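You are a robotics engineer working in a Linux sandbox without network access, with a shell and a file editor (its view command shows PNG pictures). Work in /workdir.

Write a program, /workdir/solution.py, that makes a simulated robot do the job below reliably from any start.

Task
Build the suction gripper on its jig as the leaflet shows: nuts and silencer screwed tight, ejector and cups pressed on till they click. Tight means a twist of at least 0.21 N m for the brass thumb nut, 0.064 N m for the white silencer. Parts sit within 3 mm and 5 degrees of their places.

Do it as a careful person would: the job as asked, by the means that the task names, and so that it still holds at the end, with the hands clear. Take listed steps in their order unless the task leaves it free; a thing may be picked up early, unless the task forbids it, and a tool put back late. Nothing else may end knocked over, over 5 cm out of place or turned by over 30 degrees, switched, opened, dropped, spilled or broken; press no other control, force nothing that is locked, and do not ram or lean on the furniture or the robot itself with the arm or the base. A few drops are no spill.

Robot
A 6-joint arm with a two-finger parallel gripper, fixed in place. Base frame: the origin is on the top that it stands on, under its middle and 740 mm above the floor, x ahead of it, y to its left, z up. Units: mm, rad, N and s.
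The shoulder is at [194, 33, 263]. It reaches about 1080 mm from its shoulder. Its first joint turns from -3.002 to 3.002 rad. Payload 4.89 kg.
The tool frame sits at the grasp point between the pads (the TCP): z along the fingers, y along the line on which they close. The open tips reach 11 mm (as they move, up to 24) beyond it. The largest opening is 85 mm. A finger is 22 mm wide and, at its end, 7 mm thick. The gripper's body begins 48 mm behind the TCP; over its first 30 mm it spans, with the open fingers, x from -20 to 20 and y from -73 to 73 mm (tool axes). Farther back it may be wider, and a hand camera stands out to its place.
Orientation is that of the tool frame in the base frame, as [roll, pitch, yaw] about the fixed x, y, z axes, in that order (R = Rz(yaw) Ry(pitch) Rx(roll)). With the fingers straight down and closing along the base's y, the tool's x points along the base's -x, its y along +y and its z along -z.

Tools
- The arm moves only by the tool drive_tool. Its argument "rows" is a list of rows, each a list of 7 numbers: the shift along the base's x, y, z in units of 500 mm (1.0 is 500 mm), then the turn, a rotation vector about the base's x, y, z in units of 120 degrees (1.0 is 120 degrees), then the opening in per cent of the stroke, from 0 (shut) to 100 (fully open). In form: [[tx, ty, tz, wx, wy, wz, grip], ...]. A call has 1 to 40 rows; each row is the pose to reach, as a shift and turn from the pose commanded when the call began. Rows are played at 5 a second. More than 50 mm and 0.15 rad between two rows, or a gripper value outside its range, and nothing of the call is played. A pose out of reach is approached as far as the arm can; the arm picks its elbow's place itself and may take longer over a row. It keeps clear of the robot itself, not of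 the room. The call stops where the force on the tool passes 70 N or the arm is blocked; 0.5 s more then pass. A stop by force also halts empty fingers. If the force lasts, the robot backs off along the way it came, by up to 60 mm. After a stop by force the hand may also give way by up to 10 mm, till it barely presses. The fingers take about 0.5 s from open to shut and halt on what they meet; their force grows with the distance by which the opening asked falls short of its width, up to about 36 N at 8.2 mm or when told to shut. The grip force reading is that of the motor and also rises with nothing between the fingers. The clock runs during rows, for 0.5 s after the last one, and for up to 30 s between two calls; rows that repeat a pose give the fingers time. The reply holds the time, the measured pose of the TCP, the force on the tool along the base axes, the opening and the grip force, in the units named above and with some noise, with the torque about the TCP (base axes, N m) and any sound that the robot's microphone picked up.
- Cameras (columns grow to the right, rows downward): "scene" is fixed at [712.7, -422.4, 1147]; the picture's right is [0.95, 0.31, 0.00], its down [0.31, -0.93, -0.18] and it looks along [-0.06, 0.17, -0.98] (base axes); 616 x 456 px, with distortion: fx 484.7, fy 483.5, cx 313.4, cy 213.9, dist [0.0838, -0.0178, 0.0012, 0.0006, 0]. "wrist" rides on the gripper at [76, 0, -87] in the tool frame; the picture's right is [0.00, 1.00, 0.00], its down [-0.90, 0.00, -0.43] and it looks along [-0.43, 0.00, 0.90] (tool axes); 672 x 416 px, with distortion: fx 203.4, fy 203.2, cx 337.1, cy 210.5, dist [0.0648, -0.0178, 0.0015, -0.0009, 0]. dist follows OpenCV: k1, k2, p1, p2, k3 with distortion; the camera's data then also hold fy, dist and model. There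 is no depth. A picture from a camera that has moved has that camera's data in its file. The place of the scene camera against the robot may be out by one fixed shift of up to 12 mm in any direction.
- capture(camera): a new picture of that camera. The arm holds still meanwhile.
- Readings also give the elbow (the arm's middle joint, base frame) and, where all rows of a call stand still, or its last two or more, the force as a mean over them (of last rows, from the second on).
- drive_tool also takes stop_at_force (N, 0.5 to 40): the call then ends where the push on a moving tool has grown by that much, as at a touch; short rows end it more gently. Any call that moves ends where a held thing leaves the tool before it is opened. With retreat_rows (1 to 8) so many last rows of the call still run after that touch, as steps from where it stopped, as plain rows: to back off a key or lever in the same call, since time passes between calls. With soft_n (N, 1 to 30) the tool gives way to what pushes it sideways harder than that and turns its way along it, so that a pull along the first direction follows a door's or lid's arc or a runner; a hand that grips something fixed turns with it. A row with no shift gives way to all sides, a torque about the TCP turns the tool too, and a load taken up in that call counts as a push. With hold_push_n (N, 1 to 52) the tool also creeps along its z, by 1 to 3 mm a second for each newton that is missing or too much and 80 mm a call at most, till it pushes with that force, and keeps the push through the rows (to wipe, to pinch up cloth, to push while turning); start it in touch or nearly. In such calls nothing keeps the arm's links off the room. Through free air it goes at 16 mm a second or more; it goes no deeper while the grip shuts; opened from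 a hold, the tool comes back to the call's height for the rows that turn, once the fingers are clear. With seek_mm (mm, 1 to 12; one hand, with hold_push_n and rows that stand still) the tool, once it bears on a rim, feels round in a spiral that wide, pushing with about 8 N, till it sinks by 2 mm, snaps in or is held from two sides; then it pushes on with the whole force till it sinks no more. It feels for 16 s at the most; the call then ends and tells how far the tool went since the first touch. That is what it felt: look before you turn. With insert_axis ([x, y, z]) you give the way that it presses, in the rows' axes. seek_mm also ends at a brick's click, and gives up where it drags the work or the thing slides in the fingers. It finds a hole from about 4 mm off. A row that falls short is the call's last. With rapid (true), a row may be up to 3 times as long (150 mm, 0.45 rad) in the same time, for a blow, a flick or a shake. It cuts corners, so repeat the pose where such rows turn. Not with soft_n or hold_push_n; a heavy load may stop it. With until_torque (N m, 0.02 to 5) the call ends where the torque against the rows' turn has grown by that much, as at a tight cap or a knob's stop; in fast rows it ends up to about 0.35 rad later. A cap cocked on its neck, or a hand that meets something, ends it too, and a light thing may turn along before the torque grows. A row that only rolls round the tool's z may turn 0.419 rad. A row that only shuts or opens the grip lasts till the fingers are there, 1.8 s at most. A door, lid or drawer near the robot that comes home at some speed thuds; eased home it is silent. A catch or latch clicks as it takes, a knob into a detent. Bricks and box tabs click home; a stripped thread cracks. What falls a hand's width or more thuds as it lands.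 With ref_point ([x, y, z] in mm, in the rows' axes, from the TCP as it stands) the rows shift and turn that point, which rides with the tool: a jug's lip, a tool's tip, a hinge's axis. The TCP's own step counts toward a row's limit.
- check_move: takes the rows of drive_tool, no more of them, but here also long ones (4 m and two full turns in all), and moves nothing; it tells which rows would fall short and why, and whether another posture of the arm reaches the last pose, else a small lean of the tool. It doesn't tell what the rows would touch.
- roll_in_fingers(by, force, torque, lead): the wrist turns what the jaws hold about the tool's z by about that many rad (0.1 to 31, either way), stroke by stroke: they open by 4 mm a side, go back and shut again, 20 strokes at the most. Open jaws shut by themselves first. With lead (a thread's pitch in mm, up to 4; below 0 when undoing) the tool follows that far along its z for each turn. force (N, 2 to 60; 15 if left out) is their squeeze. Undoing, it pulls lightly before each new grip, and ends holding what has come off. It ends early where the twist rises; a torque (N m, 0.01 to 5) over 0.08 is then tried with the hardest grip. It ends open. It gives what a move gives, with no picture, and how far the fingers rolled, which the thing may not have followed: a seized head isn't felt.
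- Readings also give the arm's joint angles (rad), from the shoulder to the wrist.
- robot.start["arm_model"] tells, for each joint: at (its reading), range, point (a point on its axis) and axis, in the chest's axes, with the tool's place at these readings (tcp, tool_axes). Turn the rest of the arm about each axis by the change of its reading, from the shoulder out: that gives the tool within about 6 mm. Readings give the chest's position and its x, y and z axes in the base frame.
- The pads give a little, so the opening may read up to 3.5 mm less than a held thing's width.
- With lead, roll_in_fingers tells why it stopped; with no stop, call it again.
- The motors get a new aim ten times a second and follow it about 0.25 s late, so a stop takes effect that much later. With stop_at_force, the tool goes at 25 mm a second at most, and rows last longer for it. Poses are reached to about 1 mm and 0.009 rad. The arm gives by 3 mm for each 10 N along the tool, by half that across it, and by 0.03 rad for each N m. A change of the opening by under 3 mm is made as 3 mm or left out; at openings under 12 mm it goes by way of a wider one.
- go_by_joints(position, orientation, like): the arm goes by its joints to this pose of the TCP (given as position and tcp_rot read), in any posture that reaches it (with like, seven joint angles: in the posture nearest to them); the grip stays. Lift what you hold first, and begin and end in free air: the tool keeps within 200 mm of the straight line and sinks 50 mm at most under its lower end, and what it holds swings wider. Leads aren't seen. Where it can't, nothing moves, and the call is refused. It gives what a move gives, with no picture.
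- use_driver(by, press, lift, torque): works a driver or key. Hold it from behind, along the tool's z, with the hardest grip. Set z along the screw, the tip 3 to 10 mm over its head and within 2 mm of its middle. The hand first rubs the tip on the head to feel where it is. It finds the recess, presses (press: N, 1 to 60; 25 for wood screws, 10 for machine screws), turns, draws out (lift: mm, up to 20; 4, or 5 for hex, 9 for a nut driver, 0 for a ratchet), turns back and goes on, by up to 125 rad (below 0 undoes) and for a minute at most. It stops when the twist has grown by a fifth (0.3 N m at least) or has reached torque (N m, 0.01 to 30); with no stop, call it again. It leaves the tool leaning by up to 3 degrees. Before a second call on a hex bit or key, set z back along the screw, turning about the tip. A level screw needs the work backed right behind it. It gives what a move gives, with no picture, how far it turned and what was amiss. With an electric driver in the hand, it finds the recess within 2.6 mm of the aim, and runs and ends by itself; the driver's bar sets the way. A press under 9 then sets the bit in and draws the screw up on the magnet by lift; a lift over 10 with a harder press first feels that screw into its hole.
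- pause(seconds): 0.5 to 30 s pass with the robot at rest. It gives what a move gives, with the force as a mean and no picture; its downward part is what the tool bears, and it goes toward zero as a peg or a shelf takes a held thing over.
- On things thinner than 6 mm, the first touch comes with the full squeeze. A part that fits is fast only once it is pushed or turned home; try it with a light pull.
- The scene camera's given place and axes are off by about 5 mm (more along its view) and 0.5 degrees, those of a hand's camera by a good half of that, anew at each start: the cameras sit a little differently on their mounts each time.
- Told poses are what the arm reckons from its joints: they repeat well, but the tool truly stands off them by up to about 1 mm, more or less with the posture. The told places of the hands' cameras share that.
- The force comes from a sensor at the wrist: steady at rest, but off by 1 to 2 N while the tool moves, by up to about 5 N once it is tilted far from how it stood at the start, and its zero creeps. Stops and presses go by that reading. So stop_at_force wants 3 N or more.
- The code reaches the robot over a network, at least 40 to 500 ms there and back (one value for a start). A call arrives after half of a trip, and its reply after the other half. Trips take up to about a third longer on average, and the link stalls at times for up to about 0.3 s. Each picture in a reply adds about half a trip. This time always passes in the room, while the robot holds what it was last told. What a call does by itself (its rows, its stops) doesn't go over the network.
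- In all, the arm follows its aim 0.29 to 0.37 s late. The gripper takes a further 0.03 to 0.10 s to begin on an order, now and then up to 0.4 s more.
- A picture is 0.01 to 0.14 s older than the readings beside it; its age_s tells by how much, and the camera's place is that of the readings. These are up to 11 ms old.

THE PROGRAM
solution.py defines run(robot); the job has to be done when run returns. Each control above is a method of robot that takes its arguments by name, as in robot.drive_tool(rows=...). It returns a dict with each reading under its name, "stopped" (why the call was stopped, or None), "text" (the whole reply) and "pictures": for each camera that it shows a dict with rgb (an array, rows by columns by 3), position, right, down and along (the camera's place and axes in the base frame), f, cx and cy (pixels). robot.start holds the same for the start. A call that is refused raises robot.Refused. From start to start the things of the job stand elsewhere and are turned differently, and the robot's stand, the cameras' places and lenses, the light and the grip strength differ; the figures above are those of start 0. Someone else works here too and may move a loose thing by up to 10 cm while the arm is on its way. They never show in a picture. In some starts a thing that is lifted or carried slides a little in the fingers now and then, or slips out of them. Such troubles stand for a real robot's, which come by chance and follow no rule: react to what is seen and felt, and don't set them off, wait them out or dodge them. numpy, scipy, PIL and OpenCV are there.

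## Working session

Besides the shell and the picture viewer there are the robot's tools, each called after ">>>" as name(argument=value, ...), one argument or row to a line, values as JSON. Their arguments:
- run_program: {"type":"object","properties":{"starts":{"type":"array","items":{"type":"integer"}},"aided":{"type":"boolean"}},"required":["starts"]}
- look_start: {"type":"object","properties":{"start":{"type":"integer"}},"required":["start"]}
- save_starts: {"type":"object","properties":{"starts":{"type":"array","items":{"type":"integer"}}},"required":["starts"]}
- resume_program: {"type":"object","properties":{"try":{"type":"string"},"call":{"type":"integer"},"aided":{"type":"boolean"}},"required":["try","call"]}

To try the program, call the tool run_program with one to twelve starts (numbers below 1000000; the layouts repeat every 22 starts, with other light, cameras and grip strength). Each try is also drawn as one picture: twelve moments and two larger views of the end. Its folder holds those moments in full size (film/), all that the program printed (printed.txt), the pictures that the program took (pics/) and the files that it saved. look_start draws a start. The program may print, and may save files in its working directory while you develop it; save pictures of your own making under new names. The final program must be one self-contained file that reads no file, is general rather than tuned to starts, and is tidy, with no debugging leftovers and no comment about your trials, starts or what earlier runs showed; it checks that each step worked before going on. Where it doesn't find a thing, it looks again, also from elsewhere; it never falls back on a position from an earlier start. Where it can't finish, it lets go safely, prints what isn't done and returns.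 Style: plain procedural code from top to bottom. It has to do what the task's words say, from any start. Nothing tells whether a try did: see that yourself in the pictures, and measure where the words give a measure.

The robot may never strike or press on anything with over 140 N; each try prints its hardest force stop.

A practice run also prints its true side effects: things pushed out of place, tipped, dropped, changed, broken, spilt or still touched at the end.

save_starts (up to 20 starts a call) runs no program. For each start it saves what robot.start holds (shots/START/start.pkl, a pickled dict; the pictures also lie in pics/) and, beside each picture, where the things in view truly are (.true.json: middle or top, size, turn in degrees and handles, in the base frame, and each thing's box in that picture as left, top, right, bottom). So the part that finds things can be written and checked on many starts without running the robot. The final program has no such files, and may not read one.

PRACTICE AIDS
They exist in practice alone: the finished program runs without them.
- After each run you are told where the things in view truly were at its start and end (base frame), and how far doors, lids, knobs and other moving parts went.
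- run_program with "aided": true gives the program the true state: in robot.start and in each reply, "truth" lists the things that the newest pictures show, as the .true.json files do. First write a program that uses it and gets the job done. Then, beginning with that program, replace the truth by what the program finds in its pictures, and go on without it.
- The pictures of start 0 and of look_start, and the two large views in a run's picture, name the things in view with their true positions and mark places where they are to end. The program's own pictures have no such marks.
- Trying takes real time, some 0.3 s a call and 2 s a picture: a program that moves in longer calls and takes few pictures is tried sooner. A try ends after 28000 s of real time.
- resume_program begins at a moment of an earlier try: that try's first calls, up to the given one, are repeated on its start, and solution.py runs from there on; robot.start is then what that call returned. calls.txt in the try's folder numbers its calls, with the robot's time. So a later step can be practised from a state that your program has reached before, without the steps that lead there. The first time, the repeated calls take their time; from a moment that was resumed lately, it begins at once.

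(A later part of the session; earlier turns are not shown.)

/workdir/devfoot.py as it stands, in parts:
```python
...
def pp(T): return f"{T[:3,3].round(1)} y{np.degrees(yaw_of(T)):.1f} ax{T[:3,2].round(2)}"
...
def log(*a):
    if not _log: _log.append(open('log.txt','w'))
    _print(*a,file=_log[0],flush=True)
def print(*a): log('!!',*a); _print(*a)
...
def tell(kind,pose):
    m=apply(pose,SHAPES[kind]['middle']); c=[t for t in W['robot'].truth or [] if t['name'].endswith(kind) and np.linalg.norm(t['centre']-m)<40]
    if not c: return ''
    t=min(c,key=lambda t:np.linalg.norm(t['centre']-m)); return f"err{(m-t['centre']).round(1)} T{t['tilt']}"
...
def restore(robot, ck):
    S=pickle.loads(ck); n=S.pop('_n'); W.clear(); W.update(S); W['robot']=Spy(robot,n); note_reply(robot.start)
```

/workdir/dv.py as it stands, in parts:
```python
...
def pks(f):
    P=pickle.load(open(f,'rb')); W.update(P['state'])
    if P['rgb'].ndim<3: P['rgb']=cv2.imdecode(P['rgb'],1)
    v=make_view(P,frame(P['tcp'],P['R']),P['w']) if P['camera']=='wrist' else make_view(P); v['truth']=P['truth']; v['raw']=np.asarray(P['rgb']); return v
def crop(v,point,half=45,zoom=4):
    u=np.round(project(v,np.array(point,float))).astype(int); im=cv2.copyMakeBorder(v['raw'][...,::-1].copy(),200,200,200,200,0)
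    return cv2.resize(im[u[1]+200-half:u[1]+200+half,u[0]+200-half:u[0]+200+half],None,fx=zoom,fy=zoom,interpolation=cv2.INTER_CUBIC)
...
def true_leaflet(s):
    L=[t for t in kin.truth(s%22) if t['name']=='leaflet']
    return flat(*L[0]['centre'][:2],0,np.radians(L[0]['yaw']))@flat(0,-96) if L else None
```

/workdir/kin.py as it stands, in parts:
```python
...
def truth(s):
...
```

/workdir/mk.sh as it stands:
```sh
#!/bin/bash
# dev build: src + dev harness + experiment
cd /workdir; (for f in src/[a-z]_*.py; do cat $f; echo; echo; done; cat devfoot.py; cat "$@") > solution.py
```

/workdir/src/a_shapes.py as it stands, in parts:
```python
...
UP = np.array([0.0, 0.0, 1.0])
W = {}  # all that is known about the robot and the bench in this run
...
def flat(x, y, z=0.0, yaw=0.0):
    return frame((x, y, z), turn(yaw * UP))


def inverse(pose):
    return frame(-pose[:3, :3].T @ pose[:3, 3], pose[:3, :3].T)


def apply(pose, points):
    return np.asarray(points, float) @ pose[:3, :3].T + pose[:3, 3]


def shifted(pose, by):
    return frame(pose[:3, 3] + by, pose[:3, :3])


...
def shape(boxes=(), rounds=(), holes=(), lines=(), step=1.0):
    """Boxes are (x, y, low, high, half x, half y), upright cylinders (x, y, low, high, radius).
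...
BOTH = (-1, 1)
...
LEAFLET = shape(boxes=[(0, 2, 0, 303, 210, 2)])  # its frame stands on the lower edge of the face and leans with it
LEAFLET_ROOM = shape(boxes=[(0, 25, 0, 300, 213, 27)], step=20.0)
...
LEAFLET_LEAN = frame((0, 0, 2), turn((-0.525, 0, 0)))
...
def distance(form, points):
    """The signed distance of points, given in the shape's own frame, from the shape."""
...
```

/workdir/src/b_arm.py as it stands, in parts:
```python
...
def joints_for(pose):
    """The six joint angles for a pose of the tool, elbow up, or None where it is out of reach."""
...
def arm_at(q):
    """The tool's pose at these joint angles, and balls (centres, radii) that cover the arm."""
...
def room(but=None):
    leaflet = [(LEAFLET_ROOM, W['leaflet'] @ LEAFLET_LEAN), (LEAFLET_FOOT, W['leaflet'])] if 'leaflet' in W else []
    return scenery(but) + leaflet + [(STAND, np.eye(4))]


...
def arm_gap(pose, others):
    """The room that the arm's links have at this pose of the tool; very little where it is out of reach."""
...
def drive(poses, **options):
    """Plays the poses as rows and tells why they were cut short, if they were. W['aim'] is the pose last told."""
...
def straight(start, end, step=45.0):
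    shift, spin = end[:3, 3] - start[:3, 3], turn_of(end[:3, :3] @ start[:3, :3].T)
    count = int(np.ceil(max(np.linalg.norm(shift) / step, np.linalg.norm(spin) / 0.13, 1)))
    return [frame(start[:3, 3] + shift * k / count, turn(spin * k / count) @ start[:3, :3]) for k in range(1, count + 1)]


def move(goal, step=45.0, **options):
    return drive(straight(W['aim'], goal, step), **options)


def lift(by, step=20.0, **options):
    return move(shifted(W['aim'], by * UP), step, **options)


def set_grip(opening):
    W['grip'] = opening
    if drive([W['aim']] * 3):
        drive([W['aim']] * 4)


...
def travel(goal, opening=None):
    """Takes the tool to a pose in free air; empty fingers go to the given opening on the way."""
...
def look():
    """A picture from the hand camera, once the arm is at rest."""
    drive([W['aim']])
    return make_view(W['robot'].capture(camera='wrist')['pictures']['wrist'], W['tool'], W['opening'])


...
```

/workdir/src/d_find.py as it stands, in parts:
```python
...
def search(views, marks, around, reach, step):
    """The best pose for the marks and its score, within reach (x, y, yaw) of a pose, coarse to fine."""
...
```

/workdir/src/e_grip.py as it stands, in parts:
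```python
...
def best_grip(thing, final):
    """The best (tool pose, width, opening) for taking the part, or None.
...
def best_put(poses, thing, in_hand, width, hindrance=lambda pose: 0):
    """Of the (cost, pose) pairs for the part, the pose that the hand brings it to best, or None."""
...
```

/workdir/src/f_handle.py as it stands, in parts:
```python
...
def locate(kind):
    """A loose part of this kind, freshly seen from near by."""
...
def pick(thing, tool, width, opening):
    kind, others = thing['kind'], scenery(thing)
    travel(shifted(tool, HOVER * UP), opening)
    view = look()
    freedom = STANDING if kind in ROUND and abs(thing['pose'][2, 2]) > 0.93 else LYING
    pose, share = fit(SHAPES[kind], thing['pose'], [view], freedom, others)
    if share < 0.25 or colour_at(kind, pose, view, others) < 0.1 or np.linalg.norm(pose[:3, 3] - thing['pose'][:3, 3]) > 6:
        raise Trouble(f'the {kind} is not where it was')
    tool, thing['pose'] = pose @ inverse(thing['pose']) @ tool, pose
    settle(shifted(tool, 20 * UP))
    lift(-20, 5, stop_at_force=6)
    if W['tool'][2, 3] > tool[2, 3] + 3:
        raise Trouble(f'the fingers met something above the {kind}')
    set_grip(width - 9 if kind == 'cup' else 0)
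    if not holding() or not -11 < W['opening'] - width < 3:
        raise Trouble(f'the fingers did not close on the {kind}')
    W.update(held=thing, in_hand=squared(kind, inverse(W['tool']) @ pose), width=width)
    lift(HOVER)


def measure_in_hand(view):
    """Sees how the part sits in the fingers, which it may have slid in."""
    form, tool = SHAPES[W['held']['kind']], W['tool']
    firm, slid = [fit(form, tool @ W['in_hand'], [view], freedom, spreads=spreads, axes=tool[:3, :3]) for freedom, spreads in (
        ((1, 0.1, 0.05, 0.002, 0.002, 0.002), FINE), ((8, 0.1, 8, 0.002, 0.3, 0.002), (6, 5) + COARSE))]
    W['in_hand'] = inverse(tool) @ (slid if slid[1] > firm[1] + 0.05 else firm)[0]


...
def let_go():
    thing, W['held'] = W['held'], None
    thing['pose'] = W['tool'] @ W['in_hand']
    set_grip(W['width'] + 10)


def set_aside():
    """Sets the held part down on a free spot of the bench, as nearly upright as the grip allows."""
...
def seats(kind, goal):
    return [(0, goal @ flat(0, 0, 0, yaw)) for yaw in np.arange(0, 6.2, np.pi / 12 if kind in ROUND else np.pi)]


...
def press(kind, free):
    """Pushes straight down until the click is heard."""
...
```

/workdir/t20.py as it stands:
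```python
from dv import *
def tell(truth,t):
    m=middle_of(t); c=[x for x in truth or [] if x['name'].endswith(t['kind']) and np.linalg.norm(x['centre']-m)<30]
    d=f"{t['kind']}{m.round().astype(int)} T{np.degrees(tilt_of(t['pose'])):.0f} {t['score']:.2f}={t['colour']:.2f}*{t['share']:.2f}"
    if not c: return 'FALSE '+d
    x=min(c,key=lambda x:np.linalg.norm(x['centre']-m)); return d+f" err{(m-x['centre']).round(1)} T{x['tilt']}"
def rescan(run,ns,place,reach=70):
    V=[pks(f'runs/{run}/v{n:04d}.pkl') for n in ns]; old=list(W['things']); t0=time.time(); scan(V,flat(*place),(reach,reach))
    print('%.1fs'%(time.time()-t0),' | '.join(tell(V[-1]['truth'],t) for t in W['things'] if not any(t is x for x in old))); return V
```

View /workdir/runs/026_start57/film.png

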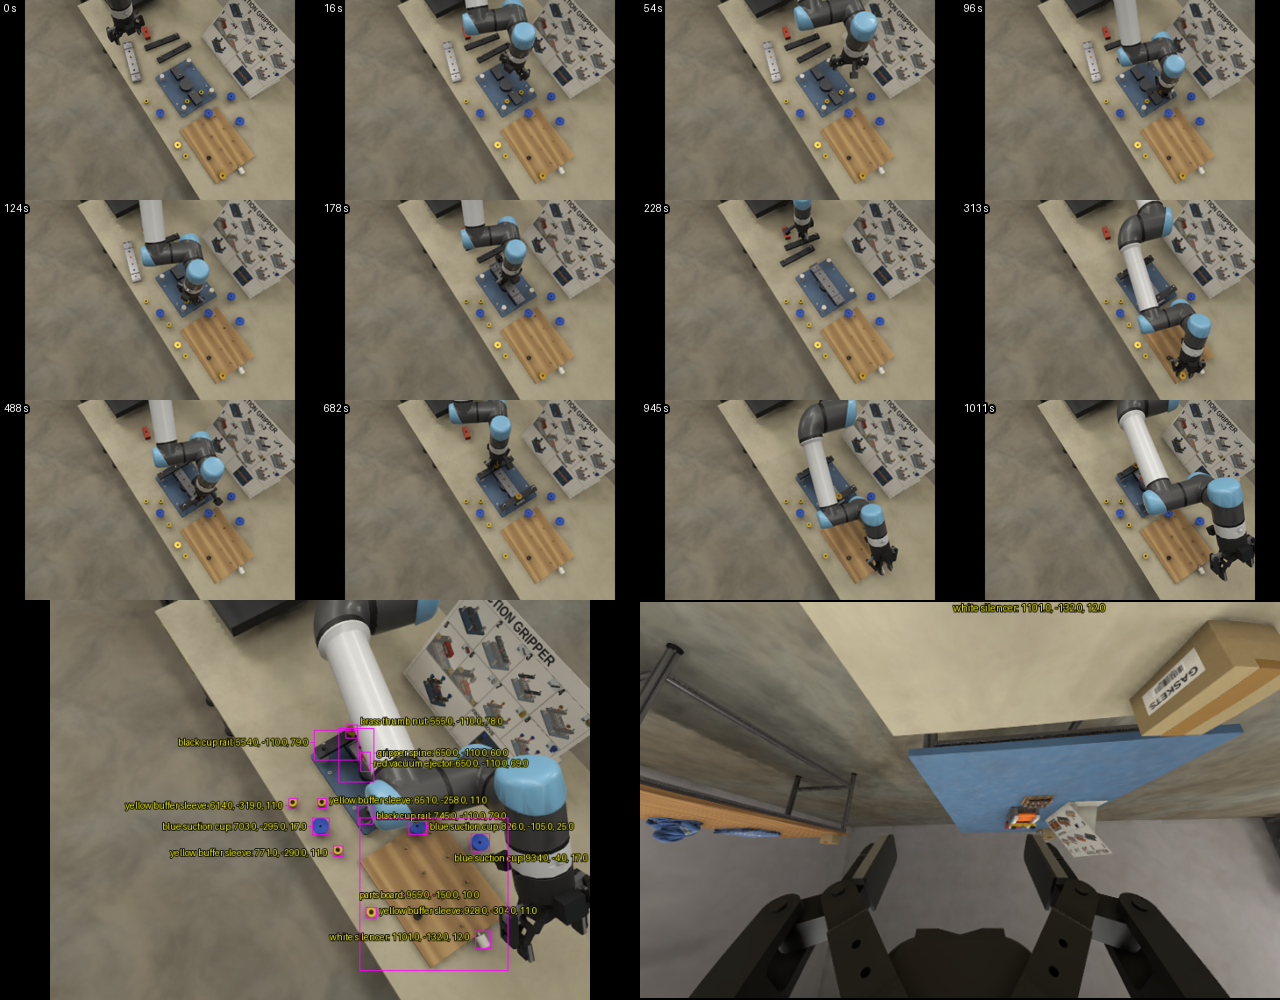

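```bash
cd /workdir; cat > t21.py <<'EOF'
from t20 import *
v=pks('runs/026_start51/v0291.pkl'); W['robot']=None
T=v['tool']; q=joints_for(T); _,c,r=arm_at(q); print(T[:3,3],T[:3,2],q,arm_gap(T,room()))
for name,L in (('est',W['leaflet']),('true',true_leaflet(7))):
  for f in (LEAFLET_ROOM,LEAFLET):
    d=distance(f,apply(inverse(L@LEAFLET_LEAN),c))-r; i=d.argmin(); print(name,pp(L),d.min().round(1),i,c[i],r[i],apply(inverse(L@LEAFLET_LEAN),c[i]))
print(np.c_[c,r][:26].round())
print([t for t in kin.truth(7) if t['name']=='leaflet'])
EOF
python3 t21.py; cat runs/026_start51/calls.txt | sed -n '286,293p' | cut -c1-200; grep -n "^      #28[6-9]\|^      #29[0-3]" runs/026_start51/log.txt | cut -c1-200
```

```text
[1042.4   40.6   78.4] [ 0.4  -0.4  -0.83] [0.   1.39 0.45 2.29 1.98 0.69] 17.509610596179627
est [585.8   57.01   1.38] yaw 5.48 ax [ 0.   -0.01  1.  ] 17.5 10 [338.28 138.87 313.97] 52 [-239.26  -62.71  321.35]
est [585.8   57.01   1.38] yaw 5.48 ax [ 0.   -0.01  1.  ] 18.9 11 [366.15 138.96 319.07] 52 [-211.52  -67.51  324.54]
true [586.37  56.37   0.  ] yaw 5.00 ax [0. 0. 1.] 21.3 10 [338.28 138.87 313.97] 52 [-239.95  -66.53  321.99]
true [586.37  56.37   0.  ] yaw 5.00 ax [0. 0. 1.] 22.5 11 [366.15 138.96 319.07] 52 [-212.18  -71.11  325.23]
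[[ 60. 138. 263.  52.]
 [ 87. 138. 268.  52.]
 [115. 138. 273.  52.]
 [143. 138. 278.  52.]
 [171. 138. 283.  52.]
 [199. 138. 288.  52.]
 [227. 139. 294.  52.]
 [255. 139. 299.  52.]
 [283. 139. 304.  52.]
 [310. 139. 309.  52.]
 [338. 139. 314.  52.]
 [366. 139. 319.  52.]
 [394. 139. 324.  52.]
 [422. 139. 329.  52.]
 [450. 139. 334.  52.]
 [478. 139. 339.  52.]
 [ 60. 100. 263.  62.]
 [ 60. 129. 263.  62.]
 [ 60. 158. 263.  62.]
 [478.   8. 339.  60.]
 [478.  44. 339.  60.]
 [478.  80. 339.  60.]
 [478. 116. 339.  60.]
 [478. 151. 339.  60.]
 [478.   8. 339.  42.]
 [507.   8. 331.  42.]]
[{'name': 'leaflet', 'centre': [578.0, 152.0, 133.0], 'size': [420.0, 193.0, 265.0], 'yaw': 5.0, 'tilt': 0, 'foot_top_z': [0.0, 265.0], 'box': [327, 109, 644, 418]}]
286 887.8 s drive_tool
287 889.0 s drive_tool
288 889.5 s capture
289 893.1 s drive_tool
290 894.3 s drive_tool
291 894.8 s capture
292 897.5 s drive_tool
293 898.8 s drive_tool
374:      #286 drive 6  t887.8 p[1049.4, -3.8, 90.1] F[0.3, 0.2, -0.8] w85.2/0.0
375:      #287 drive 1  t889.0 p[1049.5, -4.0, 90.2] F[0.2, 0.2, -0.9] w85.2/0.1
376:      #288 capture
377:      #289 drive 11  t893.1 p[1042.4, 40.9, 78.6] F[-0.3, 0.1, -0.7] w85.2/0.0 the upper arm leant on something, up to 4 N
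378:      #290 drive 1  t894.3 p[1042.4, 40.6, 78.4] F[-0.2, -0.1, -0.4] w85.2/0.0 the upper arm leant on something, up to 4 N
379:      #291 capture
381:      #292 drive 5  t897.5 p[1004.7, 77.2, 171.3] F[0.1, 0.2, -0.4] w85.2/0.0 the upper arm leant on something, up to 4 N
382:      #293 drive 1  t898.8 p[1004.7, 77.3, 171.1] F[0.2, 0.4, -0.6] w85.2/0.1
```

```bash
cd /workdir; cat > mkck.py <<'EOF'
import sys
print('CK=',repr(open(f'runs/{sys.argv[1]}/ck_{sys.argv[2]}.pkl','rb').read()))
EOF
python3 mkck.py 025_start11 457 > ck.py; cat > x8.py <<'EOF'
def run(robot):
    restore(robot,CK)
    rails=[t for t in W['things'] if t['kind']=='rail']
    try:
      for k,(grip,force) in enumerate(((0,3.5),(0,10),(29,10),(0,6))):
        base=rails[k//2]; goal=base['pose']@flat(80*BOTH[k%2],0,36)
        thing=locate('cup'); pick(thing,*best_grip(thing,True)); set_grip(grip)
        pose=best_put(seats('cup',goal),thing,W['in_hand'],W['width'])
        travel(shifted(pose@inverse(W['in_hand']),39*UP)); v=look()
        seat=pose@inverse(W['in_hand']); log('seat',pp(seat),'grip',grip,force,W['opening'],tell('cup',W['tool']@W['in_hand']))
        ax=seat[:3,k%2]
        for d in (3.5,2.4,2.0,1.6,1.3,1.0,0.7,0.4,0,-0.4,-0.7,-1,-1.3,-1.6,-2):
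            above=shifted(seat,d*ax+12*UP); out=shifted(W['aim'],(above[2,3]-W['aim'][2,3])*UP)
            drive(straight(W['aim'],out,4.0)+[out,above,above]); p0=apply(inverse(seat),W['tool'][:3,3])
            lift(-9,1.5,stop_at_force=force); p=apply(inverse(seat),W['tool'][:3,3])
            log(f"  d{d} from {p0[:2]} to {p} w{W['opening']}/{W['reply']['finger_force']} F{W['reply']['force']}")
        lift(30); look(); set_aside(); thing['placed']=True
    except BaseException: log(traceback.format_exc())
EOF
./mk.sh ck.py x8.py
```

```text
(no output)
```

>>> resume_program(
  try="025_start11",
  call=457,
  aided=true,
)

```text
start 11: the program ran to its end; ended at 1254 s after 74 calls; force stops 0; side effects: none; picture: runs/027_start11/film.png
truly, at the start (base frame, mm): gripper spine middle [395.0, -554.0, 20.0], turned 169.0 degrees; black cup rail middle [299.0, -235.0, 23.0], turned -168.0 degrees; yellow buffer sleeve middle [882.0, -475.0, 19.0], turned -155.0 degrees; yellow buffer sleeve middle [780.0, -303.0, 19.0], turned 92.0 degrees; black cup rail middle [200.0, -324.0, 23.0], turned -2.0 degrees; yellow buffer sleeve middle [569.0, -509.0, 11.0], turned 154.0 degrees; yellow buffer sleeve middle [834.0, -437.0, 19.0], turned 10.0 degrees; brass thumb nut middle [431.0, -303.0, 18.0], turned -37.0 degrees; blue suction cup middle [894.0, -157.0, 17.0], turned -2.0 degrees; blue suction cup middle [787.0, -531.0, 17.0], turned -78.0 degrees; brass thumb nut middle [440.0, -405.0, 18.0], turned -115.0 degrees; blue suction cup middle [700.0, -413.0, 25.0], turned 133.0 degrees; blue suction cup middle [680.0, -237.0, 17.0], turned 150.0 degrees; red vacuum ejector middle [92.0, -354.0, 13.0], turned -4.0 degrees; white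 silencer middle [582.0, -415.0, 21.0], turned -144.0 degrees; leaflet middle [621.0, -93.0, 133.0], turned 0.0 degrees
truly, at the end (base frame, mm): gripper spine middle [500.0, -360.0, 60.0], turned 180.0 degrees; black cup rail middle [405.0, -359.0, 79.0], turned 180.0 degrees; yellow buffer sleeve middle [405.0, -439.0, 81.0], turned 158.0 degrees; yellow buffer sleeve middle [595.0, -280.0, 81.0], turned 75.0 degrees; black cup rail middle [594.0, -360.0, 79.0], turned 0.0 degrees; yellow buffer sleeve middle [594.0, -440.0, 81.0], turned 157.0 degrees; yellow buffer sleeve middle [406.0, -279.0, 81.0], turned -6.0 degrees; brass thumb nut middle [405.0, -359.0, 78.0], turned -86.0 degrees; blue suction cup middle [895.0, -157.0, 17.0], turned -4.0 degrees; blue suction cup middle [787.0, -531.0, 17.0], turned -78.0 degrees; brass thumb nut middle [595.0, -361.0, 78.0], turned -151.0 degrees; blue suction cup middle [592.0, -539.0, 17.0], turned 120.0 degrees; blue suction cup middle [680.0, -237.0, 17.0], turned 150.0 degrees; red vacuum ejector middle [500.0, -360.0, 69.0], turned 0.0 degrees; white silencer middle [500.0, -360.0, 91.0], turned -138.0 degrees; parts board middle [805.0, -400.0, 10.0], turned 0.0 degrees
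```

```bash
cd /workdir; grep "^seat\|^  d\|in_hand m\|Error\|Trouble" runs/027*/log.txt | sed 's/  */ /g' | cut -c1-150
```

```text
seat [ 596. -440.4 129.2] y-118.2 ax[ 0. 0. -1.] grip 0 3.5 26.0 err[0. 0.2 0.2] T0
 d3.5 from [3.67 0.03] to [ 3.49 -0.1 -9.41] w38.9/43.0 F[-0.4, 0.9, 1.9]
 d2.4 from [ 1.91 -0.5 ] to [ 1.83 -0.23 -9.31] w38.9/42.8 F[-0.8, 0.7, 1.1]
 d2.0 from [ 2.24 -0.11] to [ 2.6 0.15 -9.31] w38.9/42.8 F[-0.5, 0.1, 1.3]
 d1.6 from [1.09 0.28] to [ 1.35 0.14 -9.31] w38.9/42.7 F[-0.4, -0.1, 1.2]
 d1.3 from [1.21 0.1 ] to [ 0.82 0.42 -8.81] w38.9/43.0 F[-1.1, 0.9, 0.3]
 d1.0 from [ 2.06 -0.01] to [ 1.91 -0.5 -9.41] w38.9/42.9 F[-0.4, 0.7, 1.3]
 d0.7 from [0.32 0.12] to [ 0.29 0.71 -8.61] w38.9/42.7 F[-1.3, 0.7, 1.2]
 d0.4 from [ 0.38 -0.82] to [ 0.7 -0.87 -9.41] w38.9/42.6 F[-0.2, 0.6, 1.3]
 d0 from [-0.36 -0.08] to [-0.23 -0.26 -9.21] w38.9/43.0 F[-0.1, 0.3, 1.6]
 d-0.4 from [-0.93 0.34] to [-0.97 0.25 -9.51] w38.9/42.3 F[-0.5, 0.6, 1.1]
 d-0.7 from [-0.36 -0.3 ] to [ 0.01 0.18 -8.91] w38.9/42.6 F[-1.5, 0.3, 1.0]
 d-1 from [-1.29 0.08] to [-1.52 -0.14 -9.41] w38.9/42.9 F[-0.5, 0.4, 1.1]
 d-1.3 from [-1.47 0.17] to [-1.64 0.27 -9.21] w38.9/42.5 F[-0.3, 0.4, 1.2]
 d-1.6 from [-0.77 -0.43] to [-0.9 -0.24 -9.11] w38.9/42.5 F[-0.8, 0.8, 1.7]
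 d-2 from [-1.56 -0. ] to [-1.47 0.17 -9.21] w38.9/42.6 F[-0.6, 0.9, 1.5]
 in_hand moved [ 0.7 -0.1 -1.8] [ 0. -0. 0.] err[ 0.2 -1.2 0.5] T1
 raise Trouble(f"the {W['held']['kind']} has left the fingers")
<run_path>.Trouble: the cup has left the fingers
```

```bash
cd /workdir; grep "^      #" runs/027*/log.txt | sed -n '9,22p;68,80p' | sed 's/      #/#/; s/stopped in row/r/; s/ drive//; s/ t[0-9.]* / /' | cut -c1-150; cat > t22.py <<'EOF'
from t20 import *
fs=sorted(glob.glob('runs/027_start11/v*.pkl')); print(fs)
ims=[]
for f in ['runs/025_start11/v0473.pkl']+fs[3:5]:
    v=pks(f); ims.append(crop(v,apply(v['tool'],(0,0,20)),60,4))
cv2.imwrite('v/a.png',np.hstack(ims))
EOF
python3 t22.py
```

```text
#466 capture
#467 1  p[700.1, -413.7, 64.9] F[-0.3, 0.2, 0.3] w52.1/0.1
#468 1  p[700.0, -413.6, 64.7] F[-0.2, 0.2, 0.7] w52.1/0.0
#469 4 [6] p[699.8, -413.1, 45.2] F[-0.6, 0.5, 0.7] w52.1/0.1
#470 3  p[699.8, -413.1, 45.0] F[0.2, 0.3, 0.8] w34.0/13.9 r 3: the held thing left the tool
#471 4  p[699.8, -413.1, 45.2] F[-0.1, 0.6, 1.1] w32.8/6.2
#472 3  p[699.9, -412.9, 94.9] F[-0.2, 0.4, 0.1] w32.8/5.2
#473 3  p[700.0, -413.0, 94.7] F[-0.3, 0.6, 0.3] w26.0/40.4
#474 5  p[595.9, -439.9, 167.9] F[0.1, -0.2, -0.4] w26.0/40.6
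#475 1  p[596.1, -439.8, 167.8] F[0.1, 0.0, -0.1] w26.0/41.1
#476 capture
#477 10  p[594.2, -443.6, 141.3] F[-0.2, 0.2, 0.4] w38.9/42.3
#478 6 [3.5] p[594.4, -443.5, 138.6] F[-0.4, 0.9, 1.9] w38.9/43.0 r 5: FORCE
#479 4  p[595.5, -442.3, 141.3] F[-0.5, 0.1, 0.1] w38.9/43.0
#525 1  p[894.3, -157.7, 86.4] F[-0.4, -0.1, 0.9] w52.5/0.0
#526 capture
#527 1  p[894.4, -157.5, 56.2] F[-0.7, 0.3, 0.8] w52.5/0.1
#528 4 [6] p[894.4, -157.3, 36.0] F[-0.8, 0.3, 0.9] w52.5/0.2
#529 3  p[894.4, -157.3, 36.3] F[-0.6, 0.3, 0.9] w31.9/9.9 r 3: the held thing left the tool
#530 4  p[894.4, -157.3, 36.5] F[-0.4, 0.3, 1.5] w33.2/14.0 r 4: the held thing left the tool
#531 3  p[894.3, -157.1, 85.7] F[-0.2, 0.5, -0.3] w31.3/0.0 r 3: the held thing left the tool
['runs/027_start11/v0460.pkl', 'runs/027_start11/v0463.pkl', 'runs/027_start11/v0466.pkl', 'runs/027_start11/v0476.pkl', 'runs/027_start11/v0509.pkl', 'runs/027_start11/v0512.pkl', 'runs/027_start11/v0520.pkl', 'runs/027_start11/v0523.pkl', 'runs/027_start11/v0526.pkl']
```

View /workdir/v/a.png

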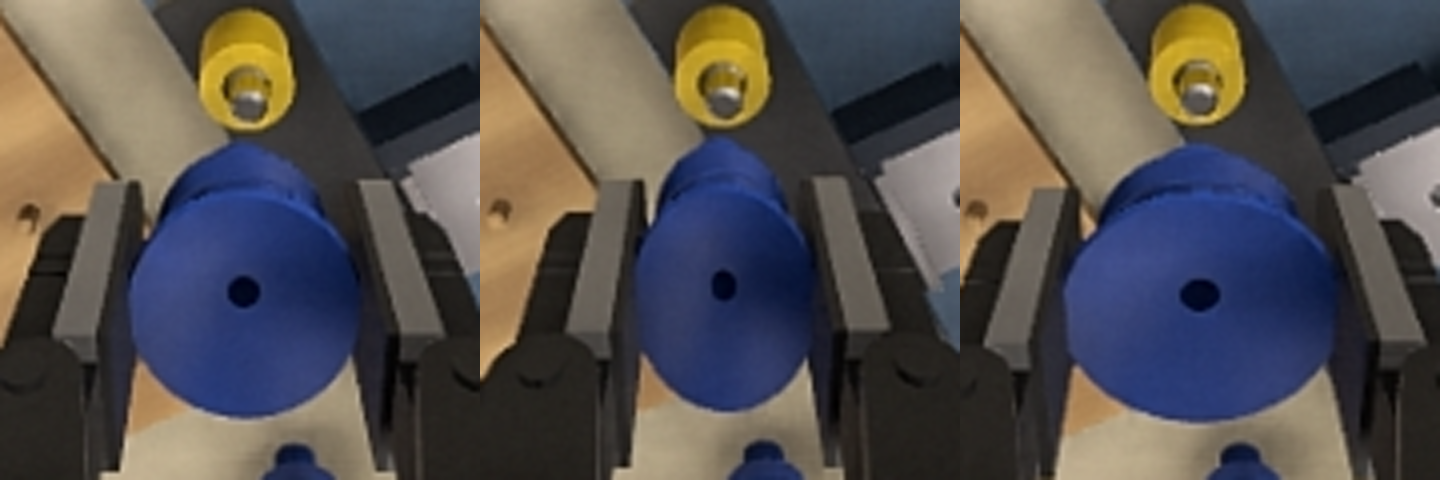

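```bash
cd /workdir; cat > t23.py <<'EOF'
import re,glob,sys
for f in sorted(glob.glob('runs/0[012]*/log.txt')):
    L=open(f).read().split('\n'); prev=None; seat=None; t0=None
    for l in L:
        if 'feel cup' in l: seat=[float(x) for x in re.search(r'\[(.*?)\]',l).group(1).split()]
        if 'pick cup' in l or 'pick' in l and 'cup' in l: seat=None
        m=re.search(r'#(\d+) dri.* t([\d.]+) p\[(.*?)\] F\[(.*?)\].* w([\d.]+)/([\d.]+)',l)
        if not m: continue
        p=[float(x) for x in m.group(3).split(',')]; w,F=float(m.group(5)),float(m.group(6))
        if prev and 24<prev[0]<34 and prev[1]>3 and 35<w<40 and F>10:
            d=lambda p:[round(a-b,1) for a,b in zip(p,seat)] if seat else p
            print(f[5:16],m.group(1),prev[0],'->',w,F,d(prev[2]),'->',d(p))
        prev=(w,F,p)
EOF
python3 t23.py
```

```text
021_start11 307 26.0 -> 36.3 43.8 [700.5, -413.8, 93.7] -> [405.3, -281.3, 139.4]
025_start11 474 32.8 -> 37.6 22.5 [2.3, -0.1, 39.0] -> [-3.2, 2.2, 17.4]
025_start11 521 32.3 -> 35.9 27.9 [0.7, 3.7, 9.8] -> [0.5, -0.1, 8.2]
025_start11 569 31.9 -> 38.9 31.3 [0.0, -0.3, 8.3] -> [-0.2, 0.4, -0.4]
025_start11 592 32.3 -> 38.9 31.3 [0.8, -0.1, 38.9] -> [0.7, 3.5, 16.9]
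026_start45 885 32.8 -> 38.6 26.1 [0.3, 0.9, 39.0] -> [1.8, 3.9, 17.0]
026_start45 910 33.1 -> 38.6 26.5 [-0.7, 0.5, 38.1] -> [2.7, -1.7, 16.6]
026_start45 959 33.1 -> 38.2 24.5 [589.2, -540.1, 85.8] -> [593.2, -439.9, 167.4]
026_start45 991 32.8 -> 37.4 20.2 [0.7, 0.0, 38.4] -> [3.2, 3.4, 16.5]
026_start51 624 32.0 -> 36.4 15.0 [-3.2, 1.0, 10.8] -> [0.3, -0.9, 9.2]
026_start51 654 32.8 -> 37.6 19.4 [1.0, 0.9, 9.9] -> [-0.1, 0.0, 8.1]
026_start51 730 32.5 -> 38.8 36.4 [1.9, -1.1, 7.7] -> [2.0, -1.0, -0.7]
027_start11 477 26.0 -> 38.9 42.3 [596.1, -439.8, 167.8] -> [594.2, -443.6, 141.3]
```

```bash
cd /workdir; sed -i "s/set_grip(width - 9 if kind == 'cup' else 0)/set_grip(0)/; s/not -11 < W\['opening'\] - width < 3/not -16 + 9 * (kind != 'cup') < W['opening'] - width < 3/" src/f_handle.py; cat > x8.py <<'EOF'
def run(robot):
    restore(robot,CK)
    rails=[t for t in W['things'] if t['kind']=='rail']
    try:
      for k,off in enumerate((0,3.5,0,8)):
        base=rails[k//2]; goal=base['pose']@flat(80*BOTH[k%2],0,36)
        thing=locate('cup'); pick(thing,*best_grip(thing,True))
        pose=best_put(seats('cup',goal),thing,W['in_hand'],W['width']); seat=pose@inverse(W['in_hand'])
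        log('seat',pp(seat),W['opening'],W['robot'].clock)
        o=[]
        if k<2:
            for i in range(3): drive([W['aim']]*15); o.append(('wait',W['opening']))
        travel(shifted(seat,off*seat[:3,1]+60*UP))
        for h in (60,45,39,33,28,24,20,17,14,12):
            g=shifted(seat,off*seat[:3,1]+h*UP); drive(straight(W['aim'],g)+[g]*4); o.append((h,W['opening']))
        log('  d',o)
        lift(-9,1.5,stop_at_force=3.5); drive([W['aim']]*4); log('  d touch',apply(inverse(seat),W['tool'][:3,3]),W['opening'])
        lift(30); drive([W['aim']]*8); log('  d up',W['opening']); measure_in_hand(look()); seat=pose@inverse(W['in_hand'])
        for d in ((1.6,0),(0,1.6),(-1.6,0),(0,-1.6),(1,0),(0,1),(-1,0),(0,-1),(0,0)):
            above=shifted(seat,seat[:3,:2]@d+12*UP); out=shifted(W['aim'],(above[2,3]-W['aim'][2,3])*UP)
            drive(straight(W['aim'],out,4.0)+[out,above,above]); p0=apply(inverse(seat),W['tool'][:3,3])
            lift(-9,1.5,stop_at_force=12); p=apply(inverse(seat),W['tool'][:3,3])
            log(f"  d{d} from {p0[:2]} to {p} w{W['opening']}/{W['reply']['finger_force']} F{W['reply']['force']}")
        lift(30); set_aside(); thing['placed']=True
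    except BaseException: log(traceback.format_exc())
EOF
./mk.sh ck.py x8.py
```

```text
(no output)
```

>>> resume_program(
  try="025_start11",
  call=457,
  aided=true,
)

```text
start 11: the program ran to its end; ended at 1550 s after 242 calls; force stops 0; side effects: none; picture: runs/028_start11/film.png
truly, at the start (base frame, mm): gripper spine middle [395.0, -554.0, 20.0], turned 169.0 degrees; black cup rail middle [299.0, -235.0, 23.0], turned -168.0 degrees; yellow buffer sleeve middle [882.0, -475.0, 19.0], turned -155.0 degrees; yellow buffer sleeve middle [780.0, -303.0, 19.0], turned 92.0 degrees; black cup rail middle [200.0, -324.0, 23.0], turned -2.0 degrees; yellow buffer sleeve middle [569.0, -509.0, 11.0], turned 154.0 degrees; yellow buffer sleeve middle [834.0, -437.0, 19.0], turned 10.0 degrees; brass thumb nut middle [431.0, -303.0, 18.0], turned -37.0 degrees; blue suction cup middle [894.0, -157.0, 17.0], turned -2.0 degrees; blue suction cup middle [787.0, -531.0, 17.0], turned -78.0 degrees; brass thumb nut middle [440.0, -405.0, 18.0], turned -115.0 degrees; blue suction cup middle [700.0, -413.0, 25.0], turned 133.0 degrees; blue suction cup middle [680.0, -237.0, 17.0], turned 150.0 degrees; red vacuum ejector middle [92.0, -354.0, 13.0], turned -4.0 degrees; white silencer middle [582.0, -415.0, 21.0], turned -144.0 degrees; leaflet middle [621.0, -93.0, 133.0], turned 0.0 degrees
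truly, at the end (base frame, mm): gripper spine middle [500.0, -360.0, 60.0], turned -180.0 degrees; black cup rail middle [405.0, -360.0, 79.0], turned -180.0 degrees; yellow buffer sleeve middle [406.0, -440.0, 81.0], turned 159.0 degrees; yellow buffer sleeve middle [594.0, -279.0, 81.0], turned 75.0 degrees; black cup rail middle [594.0, -359.0, 79.0], turned 1.0 degrees; yellow buffer sleeve middle [595.0, -439.0, 81.0], turned 158.0 degrees; yellow buffer sleeve middle [405.0, -280.0, 81.0], turned -5.0 degrees; brass thumb nut middle [405.0, -360.0, 78.0], turned -85.0 degrees; blue suction cup middle [259.0, -270.0, 17.0], turned -47.0 degrees; blue suction cup middle [200.0, -361.0, 17.0], turned -119.0 degrees; brass thumb nut middle [595.0, -359.0, 78.0], turned -150.0 degrees; blue suction cup middle [592.0, -539.0, 17.0], turned 120.0 degrees; blue suction cup middle [260.0, -451.0, 17.0], turned 92.0 degrees; red vacuum ejector middle [500.0, -360.0, 69.0], turned 0.0 degrees; white silencer middle [500.0, -360.0, 91.0], turned -138.0 degrees
```

```bash
cd /workdir; grep "^seat\|^  d\|in_hand m\|Error\|Trouble" runs/028*/log.txt | sed 's/  */ /g' | cut -c1-220
```

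```text
seat [ 595.9 -440.5 130.2] y-117.8 ax[-0. -0. -1.] 26.0 1165.8
 d [('wait', 26.0), ('wait', 26.0), ('wait', 26.0), (60, 26.0), (45, 26.0), (39, 26.0), (33, 26.0), (28, 38.9), (24, 38.9), (20, 38.9), (17, 38.9), (14, 38.9), (12, 38.9)]
 d touch [ 0.19 -0.32 -8.45] 38.9
 d up 38.9
 in_hand moved [ 1.5 -0. -3. ] [0. 0.2 0. ] err[-0.7 -1. 1.2] T0
 d(1.6, 0) from [1.25 0.57] to [ 1.41 0.83 -3.1 ] w38.9/42.8 F[-3.2, 0.3, 1.3]
 d(0, 1.6) from [-0.47 1.82] to [ 0.13 1.62 -3.5 ] w38.9/42.1 F[-0.1, -2.9, 1.5]
 d(-1.6, 0) from [-2.11 0.64] to [ -1.89 0.41 -11.49] w38.9/42.7 F[-0.5, 0.9, 2.0]
 d(0, -1.6) from [-0.15 -1.86] to [ -0.15 -2.08 -11.6 ] w38.9/42.7 F[-0.6, 1.3, 1.9]
 d(1, 0) from [1.69 0.56] to [ 1.6 0.38 -11.6 ] w38.9/42.6 F[-0.6, 0.6, 2.5]
 d(0, 1) from [0.11 1.62] to [ 0.44 1.35 -2.9 ] w38.9/43.0 F[-0.8, 0.5, 1.5]
 d(-1, 0) from [-1.84 0.5 ] to [ -1.76 0.23 -11.59] w38.9/42.4 F[-1.0, 0.7, 1.7]
 d(0, -1) from [ 0. -1.15] to [ 0.17 -1.46 -11.4 ] w38.9/43.0 F[-0.9, 1.2, 2.4]
 d(0, 0) from [-0.06 0.24] to [ 0.54 0.72 -10.5 ] w38.9/42.8 F[-2.4, 1.1, 2.5]
 in_hand moved [-0.3 -0.1 -0. ] [-0. -0. 0.] err[-0.5 -0.8 1.3] T0
seat [ 594.7 -280.5 130.4] y166.0 ax[-0. 0. -1.] 25.2 1271.0
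 d [('wait', 25.2), ('wait', 25.2), ('wait', 25.2), (60, 25.2), (45, 25.2), (39, 25.2), (33, 25.2), (28, 25.2), (24, 25.2), (20, 25.2), (17, 25.2), (14, 25.2), (12, 25.2)]
 d touch [ -0.12 3.29 -10.02] 25.2
 d up 25.2
 in_hand moved [-0.1 0. -0. ] [ 0. -0. 0.] err[ 0.6 -0.1 -0.6] T1
 d(1.6, 0) from [1.77 0.43] to [ 1.75 0.75 -9.92] w25.2/40.0 F[0.2, 0.1, 2.2]
 d(0, 1.6) from [0.17 1.04] to [-0.1 1.2 -9.73] w25.2/40.4 F[-0.7, 0.1, 2.2]
 d(-1.6, 0) from [-1.53 -0.4 ] to [-1.75 -0.45 -9.93] w25.2/40.1 F[-0.4, 0.0, 1.9]
 d(0, -1.6) from [ 0.05 -1.92] to [ -0.05 -1.9 -10.03] w25.2/40.1 F[-0.4, -0.6, 2.0]
 d(1, 0) from [1.7 0.14] to [ 1.33 0.33 -10.12] w25.2/40.0 F[-0.5, -0.8, 1.9]
 d(0, 1) from [0.05 0.96] to [-0.05 0.99 -9.93] w25.2/40.3 F[-0.3, -0.3, 1.3]
 d(-1, 0) from [-1.19 -0.27] to [-0.9 0.48 -9.73] w25.2/40.0 F[-0.8, -0.1, 1.8]
 d(0, -1) from [-0.14 -0.64] to [-0.51 -0.86 -9.83] w25.2/40.2 F[-0.3, -0.6, 2.6]
 d(0, 0) from [ 0.61 -0.52] to [ 0.61 -0.52 -10.02] w25.2/39.6 F[-0.7, -0.5, 1.8]
 in_hand moved [-0.2 0. -0. ] [-0. -0. 0.] err[ 0.6 -0.1 -0.5] T0
seat [ 404.1 -439.7 130. ] y44.7 ax[ 0. 0. -1.] 26.0 1377.2
 d [(60, 26.0), (45, 26.0), (39, 26.0), (33, 26.0), (28, 26.0), (24, 26.0), (20, 26.0), (17, 26.0), (14, 26.0), (12, 26.0)]
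 d touch [-0.46 0.1 -9.77] 38.9
 d up 38.9
 in_hand moved [ 1.3 0.2 -2.4] [ 0. 0.7 -0. ] err[ 0.1 -0. 0.9] T1
 d(1.6, 0) from [1.95 0.26] to [ 1.77 0.4 -2.65] w38.9/43.1 F[-0.9, 0.6, 0.8]
 d(0, 1.6) from [0.34 1.9 ] to [ 0.27 2.11 -11.24] w38.9/43.3 F[-0.8, 1.2, 1.4]
 d(-1.6, 0) from [-1.65 -0.5 ] to [ -1.72 -0.29 -11.12] w38.9/43.0 F[-0.7, 1.6, 1.8]
 d(0, -1.6) from [-0.4 -2.06] to [ -0.45 -1.85 -11.23] w38.9/42.5 F[-0.7, 1.2, 2.2]
 d(1, 0) from [0.98 0.69] to [ 1.27 0.05 -2.65] w38.9/43.2 F[-0.7, -0.5, 0.3]
 d(0, 1) from [0.55 0.83] to [ 0.5 1.26 -2.64] w38.9/43.1 F[-0.7, 2.8, 1.0]
 d(-1, 0) from [-1.15 0.14] to [ -1.22 0.21 -11.22] w38.9/42.8 F[-0.6, 1.8, 1.1]
 d(0, -1) from [ 0.4 -1.43] to [ 0.26 -1.29 -11.34] w38.9/43.2 F[-0.5, 1.0, 1.9]
 d(0, 0) from [-0.59 -0.43] to [ -0.37 0.06 -10.93] w38.9/42.7 F[1.2, 0.7, 0.2]
 in_hand moved [0.4 0. 0. ] [ 0. 0. -0.] err[ 1.1 -0.4 0.8] T1
seat [ 405.9 -279.6 130.1] y149.6 ax[ 0. -0. -1.] 26.0 1475.5
 d [(60, 26.0), (45, 26.0), (39, 26.0), (33, 26.0), (28, 26.0), (24, 26.0), (20, 26.0), (17, 26.0), (14, 26.0), (12, 26.0)]
 d touch [ -0.19 7.68 -10.35] 26.0
 d up 26.0
 in_hand moved [-0.2 0. 0.4] [ 0. 2. -0.] err[ 1.4 -0.2 -0.4] T0
 d(1.6, 0) from [1.62 0.48] to [ 1.69 0.26 -9.79] w26.0/41.6 F[-0.9, 0.2, 2.4]
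 d(0, 1.6) from [-0.29 1.73] to [ -0.68 1.18 -10. ] w26.0/41.7 F[-1.5, 0.3, 2.4]
 d(-1.6, 0) from [-2.18 0.29] to [-1.89 0.5 -9.85] w26.0/42.2 F[-0.9, 0.3, 1.9]
 d(0, -1.6) from [-0.24 -2.12] to [-0.31 -2.16 -9.71] w26.0/41.8 F[-0.8, 0.5, 2.3]
 d(1, 0) from [0.1 0.23] to [ 0.05 0.06 -10.03] w26.0/41.6 F[-1.4, 0.4, 2.4]
 d(0, 1) from [-0.11 1.63] to [-0.15 1.68 -9.82] w26.0/41.8 F[-0.8, -0.2, 1.6]
 d(-1, 0) from [-1.2 0.18] to [-1.18 -0.13 -8.98] w35.9/43.9 F[-1.2, 0.6, 0.3]
 d(0, -1) from [ 0.11 -1.07] to [-0.09 -0.77 -3.72] w39.3/43.0 F[0.1, 2.8, 1.2]
 d(0, 0) from [ 0.31 -0.73] to [-0.01 -0.46 -3.42] w39.3/42.3 F[-1.1, 0.5, 0.6]
 in_hand moved [ 0.9 0. -2.5] [-0. -1.6 0. ] err[0.1 0.4 0.5] T2
```

```bash
cd /workdir; cat > x8.py <<'EOF'
def run(robot):
    restore(robot,CK)
    rails=[t for t in W['things'] if t['kind']=='rail']
    try:
      for k,d in enumerate(((2,0),(0,1.5),(-1.5,-1),(1,-2))):
        base=rails[(k+1)//2%2]; goal=base['pose']@flat(80*BOTH[(k+1)%2],0,36)
        thing=locate('cup'); pick(thing,*best_grip(thing,True))
        pose=best_put(seats('cup',goal),thing,W['in_hand'],W['width']); seat=pose@inverse(W['in_hand'])
        log('seat',pp(seat),W['opening'],W['robot'].clock)
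        travel(shifted(seat,seat[:3,:2]@d+40*UP)); free=W['reply']['force'][2]
        for i in range(2):
            move(shifted(seat,seat[:3,:2]@d+13*UP)); lift(-6,1.5,stop_at_force=3.5); t=W['robot'].clock
            log('  d touch',apply(inverse(seat),W['tool'][:3,3]),W['opening'])
            drive([W['aim']]*3,hold_push_n=10,seek_mm=3.5); W['aim']=W['tool']
            log('  d seek',apply(inverse(seat),W['tool'][:3,3]),W['opening'],W['reply']['force'],W['robot'].clock-t,W['reply']['stopped'],W['heard'])
            if W['tool'][2,3]-seat[2,3]<5: break
        try: press('cup',free)
        except Trouble as e: log('  d',e)
        log('  d pressed',apply(inverse(seat),W['tool'][:3,3]),W['opening'],W['reply']['force'])
        let_go(); lift(50); thing['placed']=True
    except BaseException: log(traceback.format_exc())
EOF
./mk.sh ck.py x8.py
```

```text
(no output)
```

>>> resume_program(
  try="025_start11",
  call=457,
  aided=true,
)

```text
start 11: the program ran to its end; ended at 1310 s after 83 calls; force stops 0; side effects: none; picture: runs/029_start11/film.png
truly, at the start (base frame, mm): gripper spine middle [395.0, -554.0, 20.0], turned 169.0 degrees; black cup rail middle [299.0, -235.0, 23.0], turned -168.0 degrees; yellow buffer sleeve middle [882.0, -475.0, 19.0], turned -155.0 degrees; yellow buffer sleeve middle [780.0, -303.0, 19.0], turned 92.0 degrees; black cup rail middle [200.0, -324.0, 23.0], turned -2.0 degrees; yellow buffer sleeve middle [569.0, -509.0, 11.0], turned 154.0 degrees; yellow buffer sleeve middle [834.0, -437.0, 19.0], turned 10.0 degrees; brass thumb nut middle [431.0, -303.0, 18.0], turned -37.0 degrees; blue suction cup middle [894.0, -157.0, 17.0], turned -2.0 degrees; blue suction cup middle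 [787.0, -531.0, 17.0], turned -78.0 degrees; brass thumb nut middle [440.0, -405.0, 18.0], turned -115.0 degrees; blue suction cup middle [700.0, -413.0, 25.0], turned 133.0 degrees; blue suction cup middle [680.0, -237.0, 17.0], turned 150.0 degrees; red vacuum ejector middle [92.0, -354.0, 13.0], turned -4.0 degrees; white silencer middle [582.0, -415.0, 21.0], turned -144.0 degrees; leaflet middle [621.0, -93.0, 133.0], turned 0.0 degrees
truly, at the end (base frame, mm): gripper spine middle [500.0, -360.0, 60.0], turned -180.0 degrees; black cup rail middle [406.0, -360.0, 79.0], turned -180.0 degrees; yellow buffer sleeve middle [406.0, -440.0, 81.0], turned 159.0 degrees; yellow buffer sleeve middle [594.0, -279.0, 81.0], turned 76.0 degrees; black cup rail middle [595.0, -359.0, 79.0], turned 1.0 degrees; yellow buffer sleeve middle [596.0, -438.0, 81.0], turned 158.0 degrees; brass thumb nut middle [405.0, -361.0, 78.0], turned -85.0 degrees; blue suction cup middle [406.0, -440.0, 109.0], turned -47.0 degrees; blue suction cup middle [596.0, -439.0, 109.0], turned -78.0 degrees; brass thumb nut middle [595.0, -359.0, 78.0], turned -150.0 degrees; blue suction cup middle [594.0, -279.0, 109.0], turned 135.0 degrees; red vacuum ejector middle [500.0, -360.0, 69.0], turned 0.0 degrees; white silencer middle [500.0, -360.0, 91.0], turned -138.0 degrees; parts board middle [805.0, -400.0, 10.0], turned 0.0 degrees; leaflet middle [621.0, -93.0, 133.0], turned 0.0 degrees
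```

```bash
cd /workdir; grep "^seat\|^  d\|in_hand m\|Error\|Trouble\|\[10, 3.5\]" runs/029*/log.txt | sed 's/  */ /g' | cut -c1-260
```

```text
seat [ 594.6 -280.8 131. ] y-103.1 ax[-0. -0. -1.] 26.0 1164.8
 d touch [ 1.52 0.7 -9.84] 26.0
 #474 drive 3 [10, 3.5] t1180.2 p[595.7, -281.0, 131.0] F[-0.5, 0.2, 2.8] w38.9/42.3 the tool went since the first touch: [1.9, 1.2, -9.3] stopped in row 3: it sank and bears again, or is held from two sides
 d seek [-0.03 -1.09 -0.04] 38.9 [-0.5, 0.2, 2.8] 10.5 stopped in row 3: it sank and bears again, or is held from two sides; the commanded pose is now the measured one 
 d pressed [-0.23 -1.05 1.36] 38.9 [-1.0, -0.3, 2.0]
seat [ 404.3 -439.5 129.4] y134.5 ax[ 0. -0. -1.] 25.2 1210.1
 d touch [ 0.17 2. -10.04] 25.2
 #496 drive 3 [10, 3.5] t1225.8 p[404.9, -438.2, 129.6] F[-0.4, 0.1, 2.5] w38.4/42.9 the tool went since the first touch: [-1.0, 0.0, -9.6] stopped in row 3: it sank and bears again, or is held from two sides
 d seek [ 0.54 1.36 -0.24] 38.4 [-0.4, 0.1, 2.5] 8.599999999999909 stopped in row 3: it sank and bears again, or is held from two sides; the commanded pose is now the measured one snap
 d pressed [-0.17 0.38 1.36] 38.4 [-1.3, 1.8, 2.1]
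seat [ 405.7 -279.4 129.7] y29.5 ax[ 0. 0. -1.] 24.8 1252.2
 d touch [-1.29 -2.04 -9.81] 24.8
 #517 drive 3 [10, 3.5] t1265.4 p[404.4, -280.3, 129.7] F[-0.5, 0.6, 2.2] w38.4/42.6 the tool went since the first touch: [0.7, -2.1, -9.6] stopped in row 3: it sank and bears again, or is held from two sides
 d seek [-1.6 0.09 -0.01] 38.4 [-0.5, 0.6, 2.2] 7.400000000000091 stopped in row 3: it sank and bears again, or is held from two sides; the commanded pose is now the measured one snapsnap
 d pressed [-1.16 0.34 1.09] 38.4 [-0.4, -0.2, 2.2]
seat [ 596. -440.5 129.5] y151.2 ax[-0. 0. -1.] 25.6 1290.1
 d touch [ 1.35 -2.33 -8.77] 38.4
 #537 drive 3 [10, 3.5] t1304.1 p[596.9, -439.0, 129.8] F[-0.8, 0.5, 2.6] w38.4/42.4 the tool went since the first touch: [3.2, 3.1, -8.2] stopped in row 3: it sank and bears again, or is held from two sides
 d seek [-0.1 1.75 -0.28] 38.4 [-0.8, 0.5, 2.6] 8.799999999999955 stopped in row 3: it sank and bears again, or is held from two sides; the commanded pose is now the measured one snapsnapsnap
 d pressed [0.09 2.1 1.23] 38.4 [-1.2, 1.2, 2.3]
```

```bash
cd /workdir; ls runs/026_start51/v*.pkl | sed 's/.*v0*//; s/.pkl//' | tr '\n' ' '; cat > t22.py <<'EOF'
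from t20 import *
ims=[]
for n in (783,786,789,792,795,798,801,804,807,810):
    try: v=pks(f'runs/026_start51/v{n:04d}.pkl')
    except: continue
    ims.append(crop(v,(730,-188,19),40,3))
a=np.hstack(ims[:6]); ims=[]
for n in (276,279,282,285,288,291):
    v=pks(f'runs/026_start51/v{n:04d}.pkl'); ims.append(crop(v,(1079,4,11),30,4))
b=np.hstack(ims)
cv2.imwrite('v/a.png',np.vstack([np.pad(a,((0,0),(0,max(0,b.shape[1]-a.shape[1])),(0,0))),b]))
EOF
python3 t22.py
```

```text
1 5 8 11 15 18 21 24 27 30 33 36 39 42 45 48 55 63 66 69 76 83 86 89 93 100 109 112 115 118 121 124 127 134 141 144 147 150 160 170 173 176 179 186 196 199 202 205 212 222 225 229 232 239 249 252 255 264 273 276 279 282 285 288 291 294 297 300 303 306 309 312 315 318 321 324 327 330 333 336 339 342 350 358 361 364 373 382 385 388 391 398 405 408 411 414 421 428 431 434 437 444 453 456 459 464 474 485 488 491 501 508 511 515 518 528 536 539 542 552 598 606 609 612 621 631 634 637 640 647 661 664 667 671 676 679 682 693 737 740 744 747 756 759 762 766 769 773 783 786 789 793 796 799 803 807 810 820 828 831 834 843 846 849 858 861 864 873 876 879 
```

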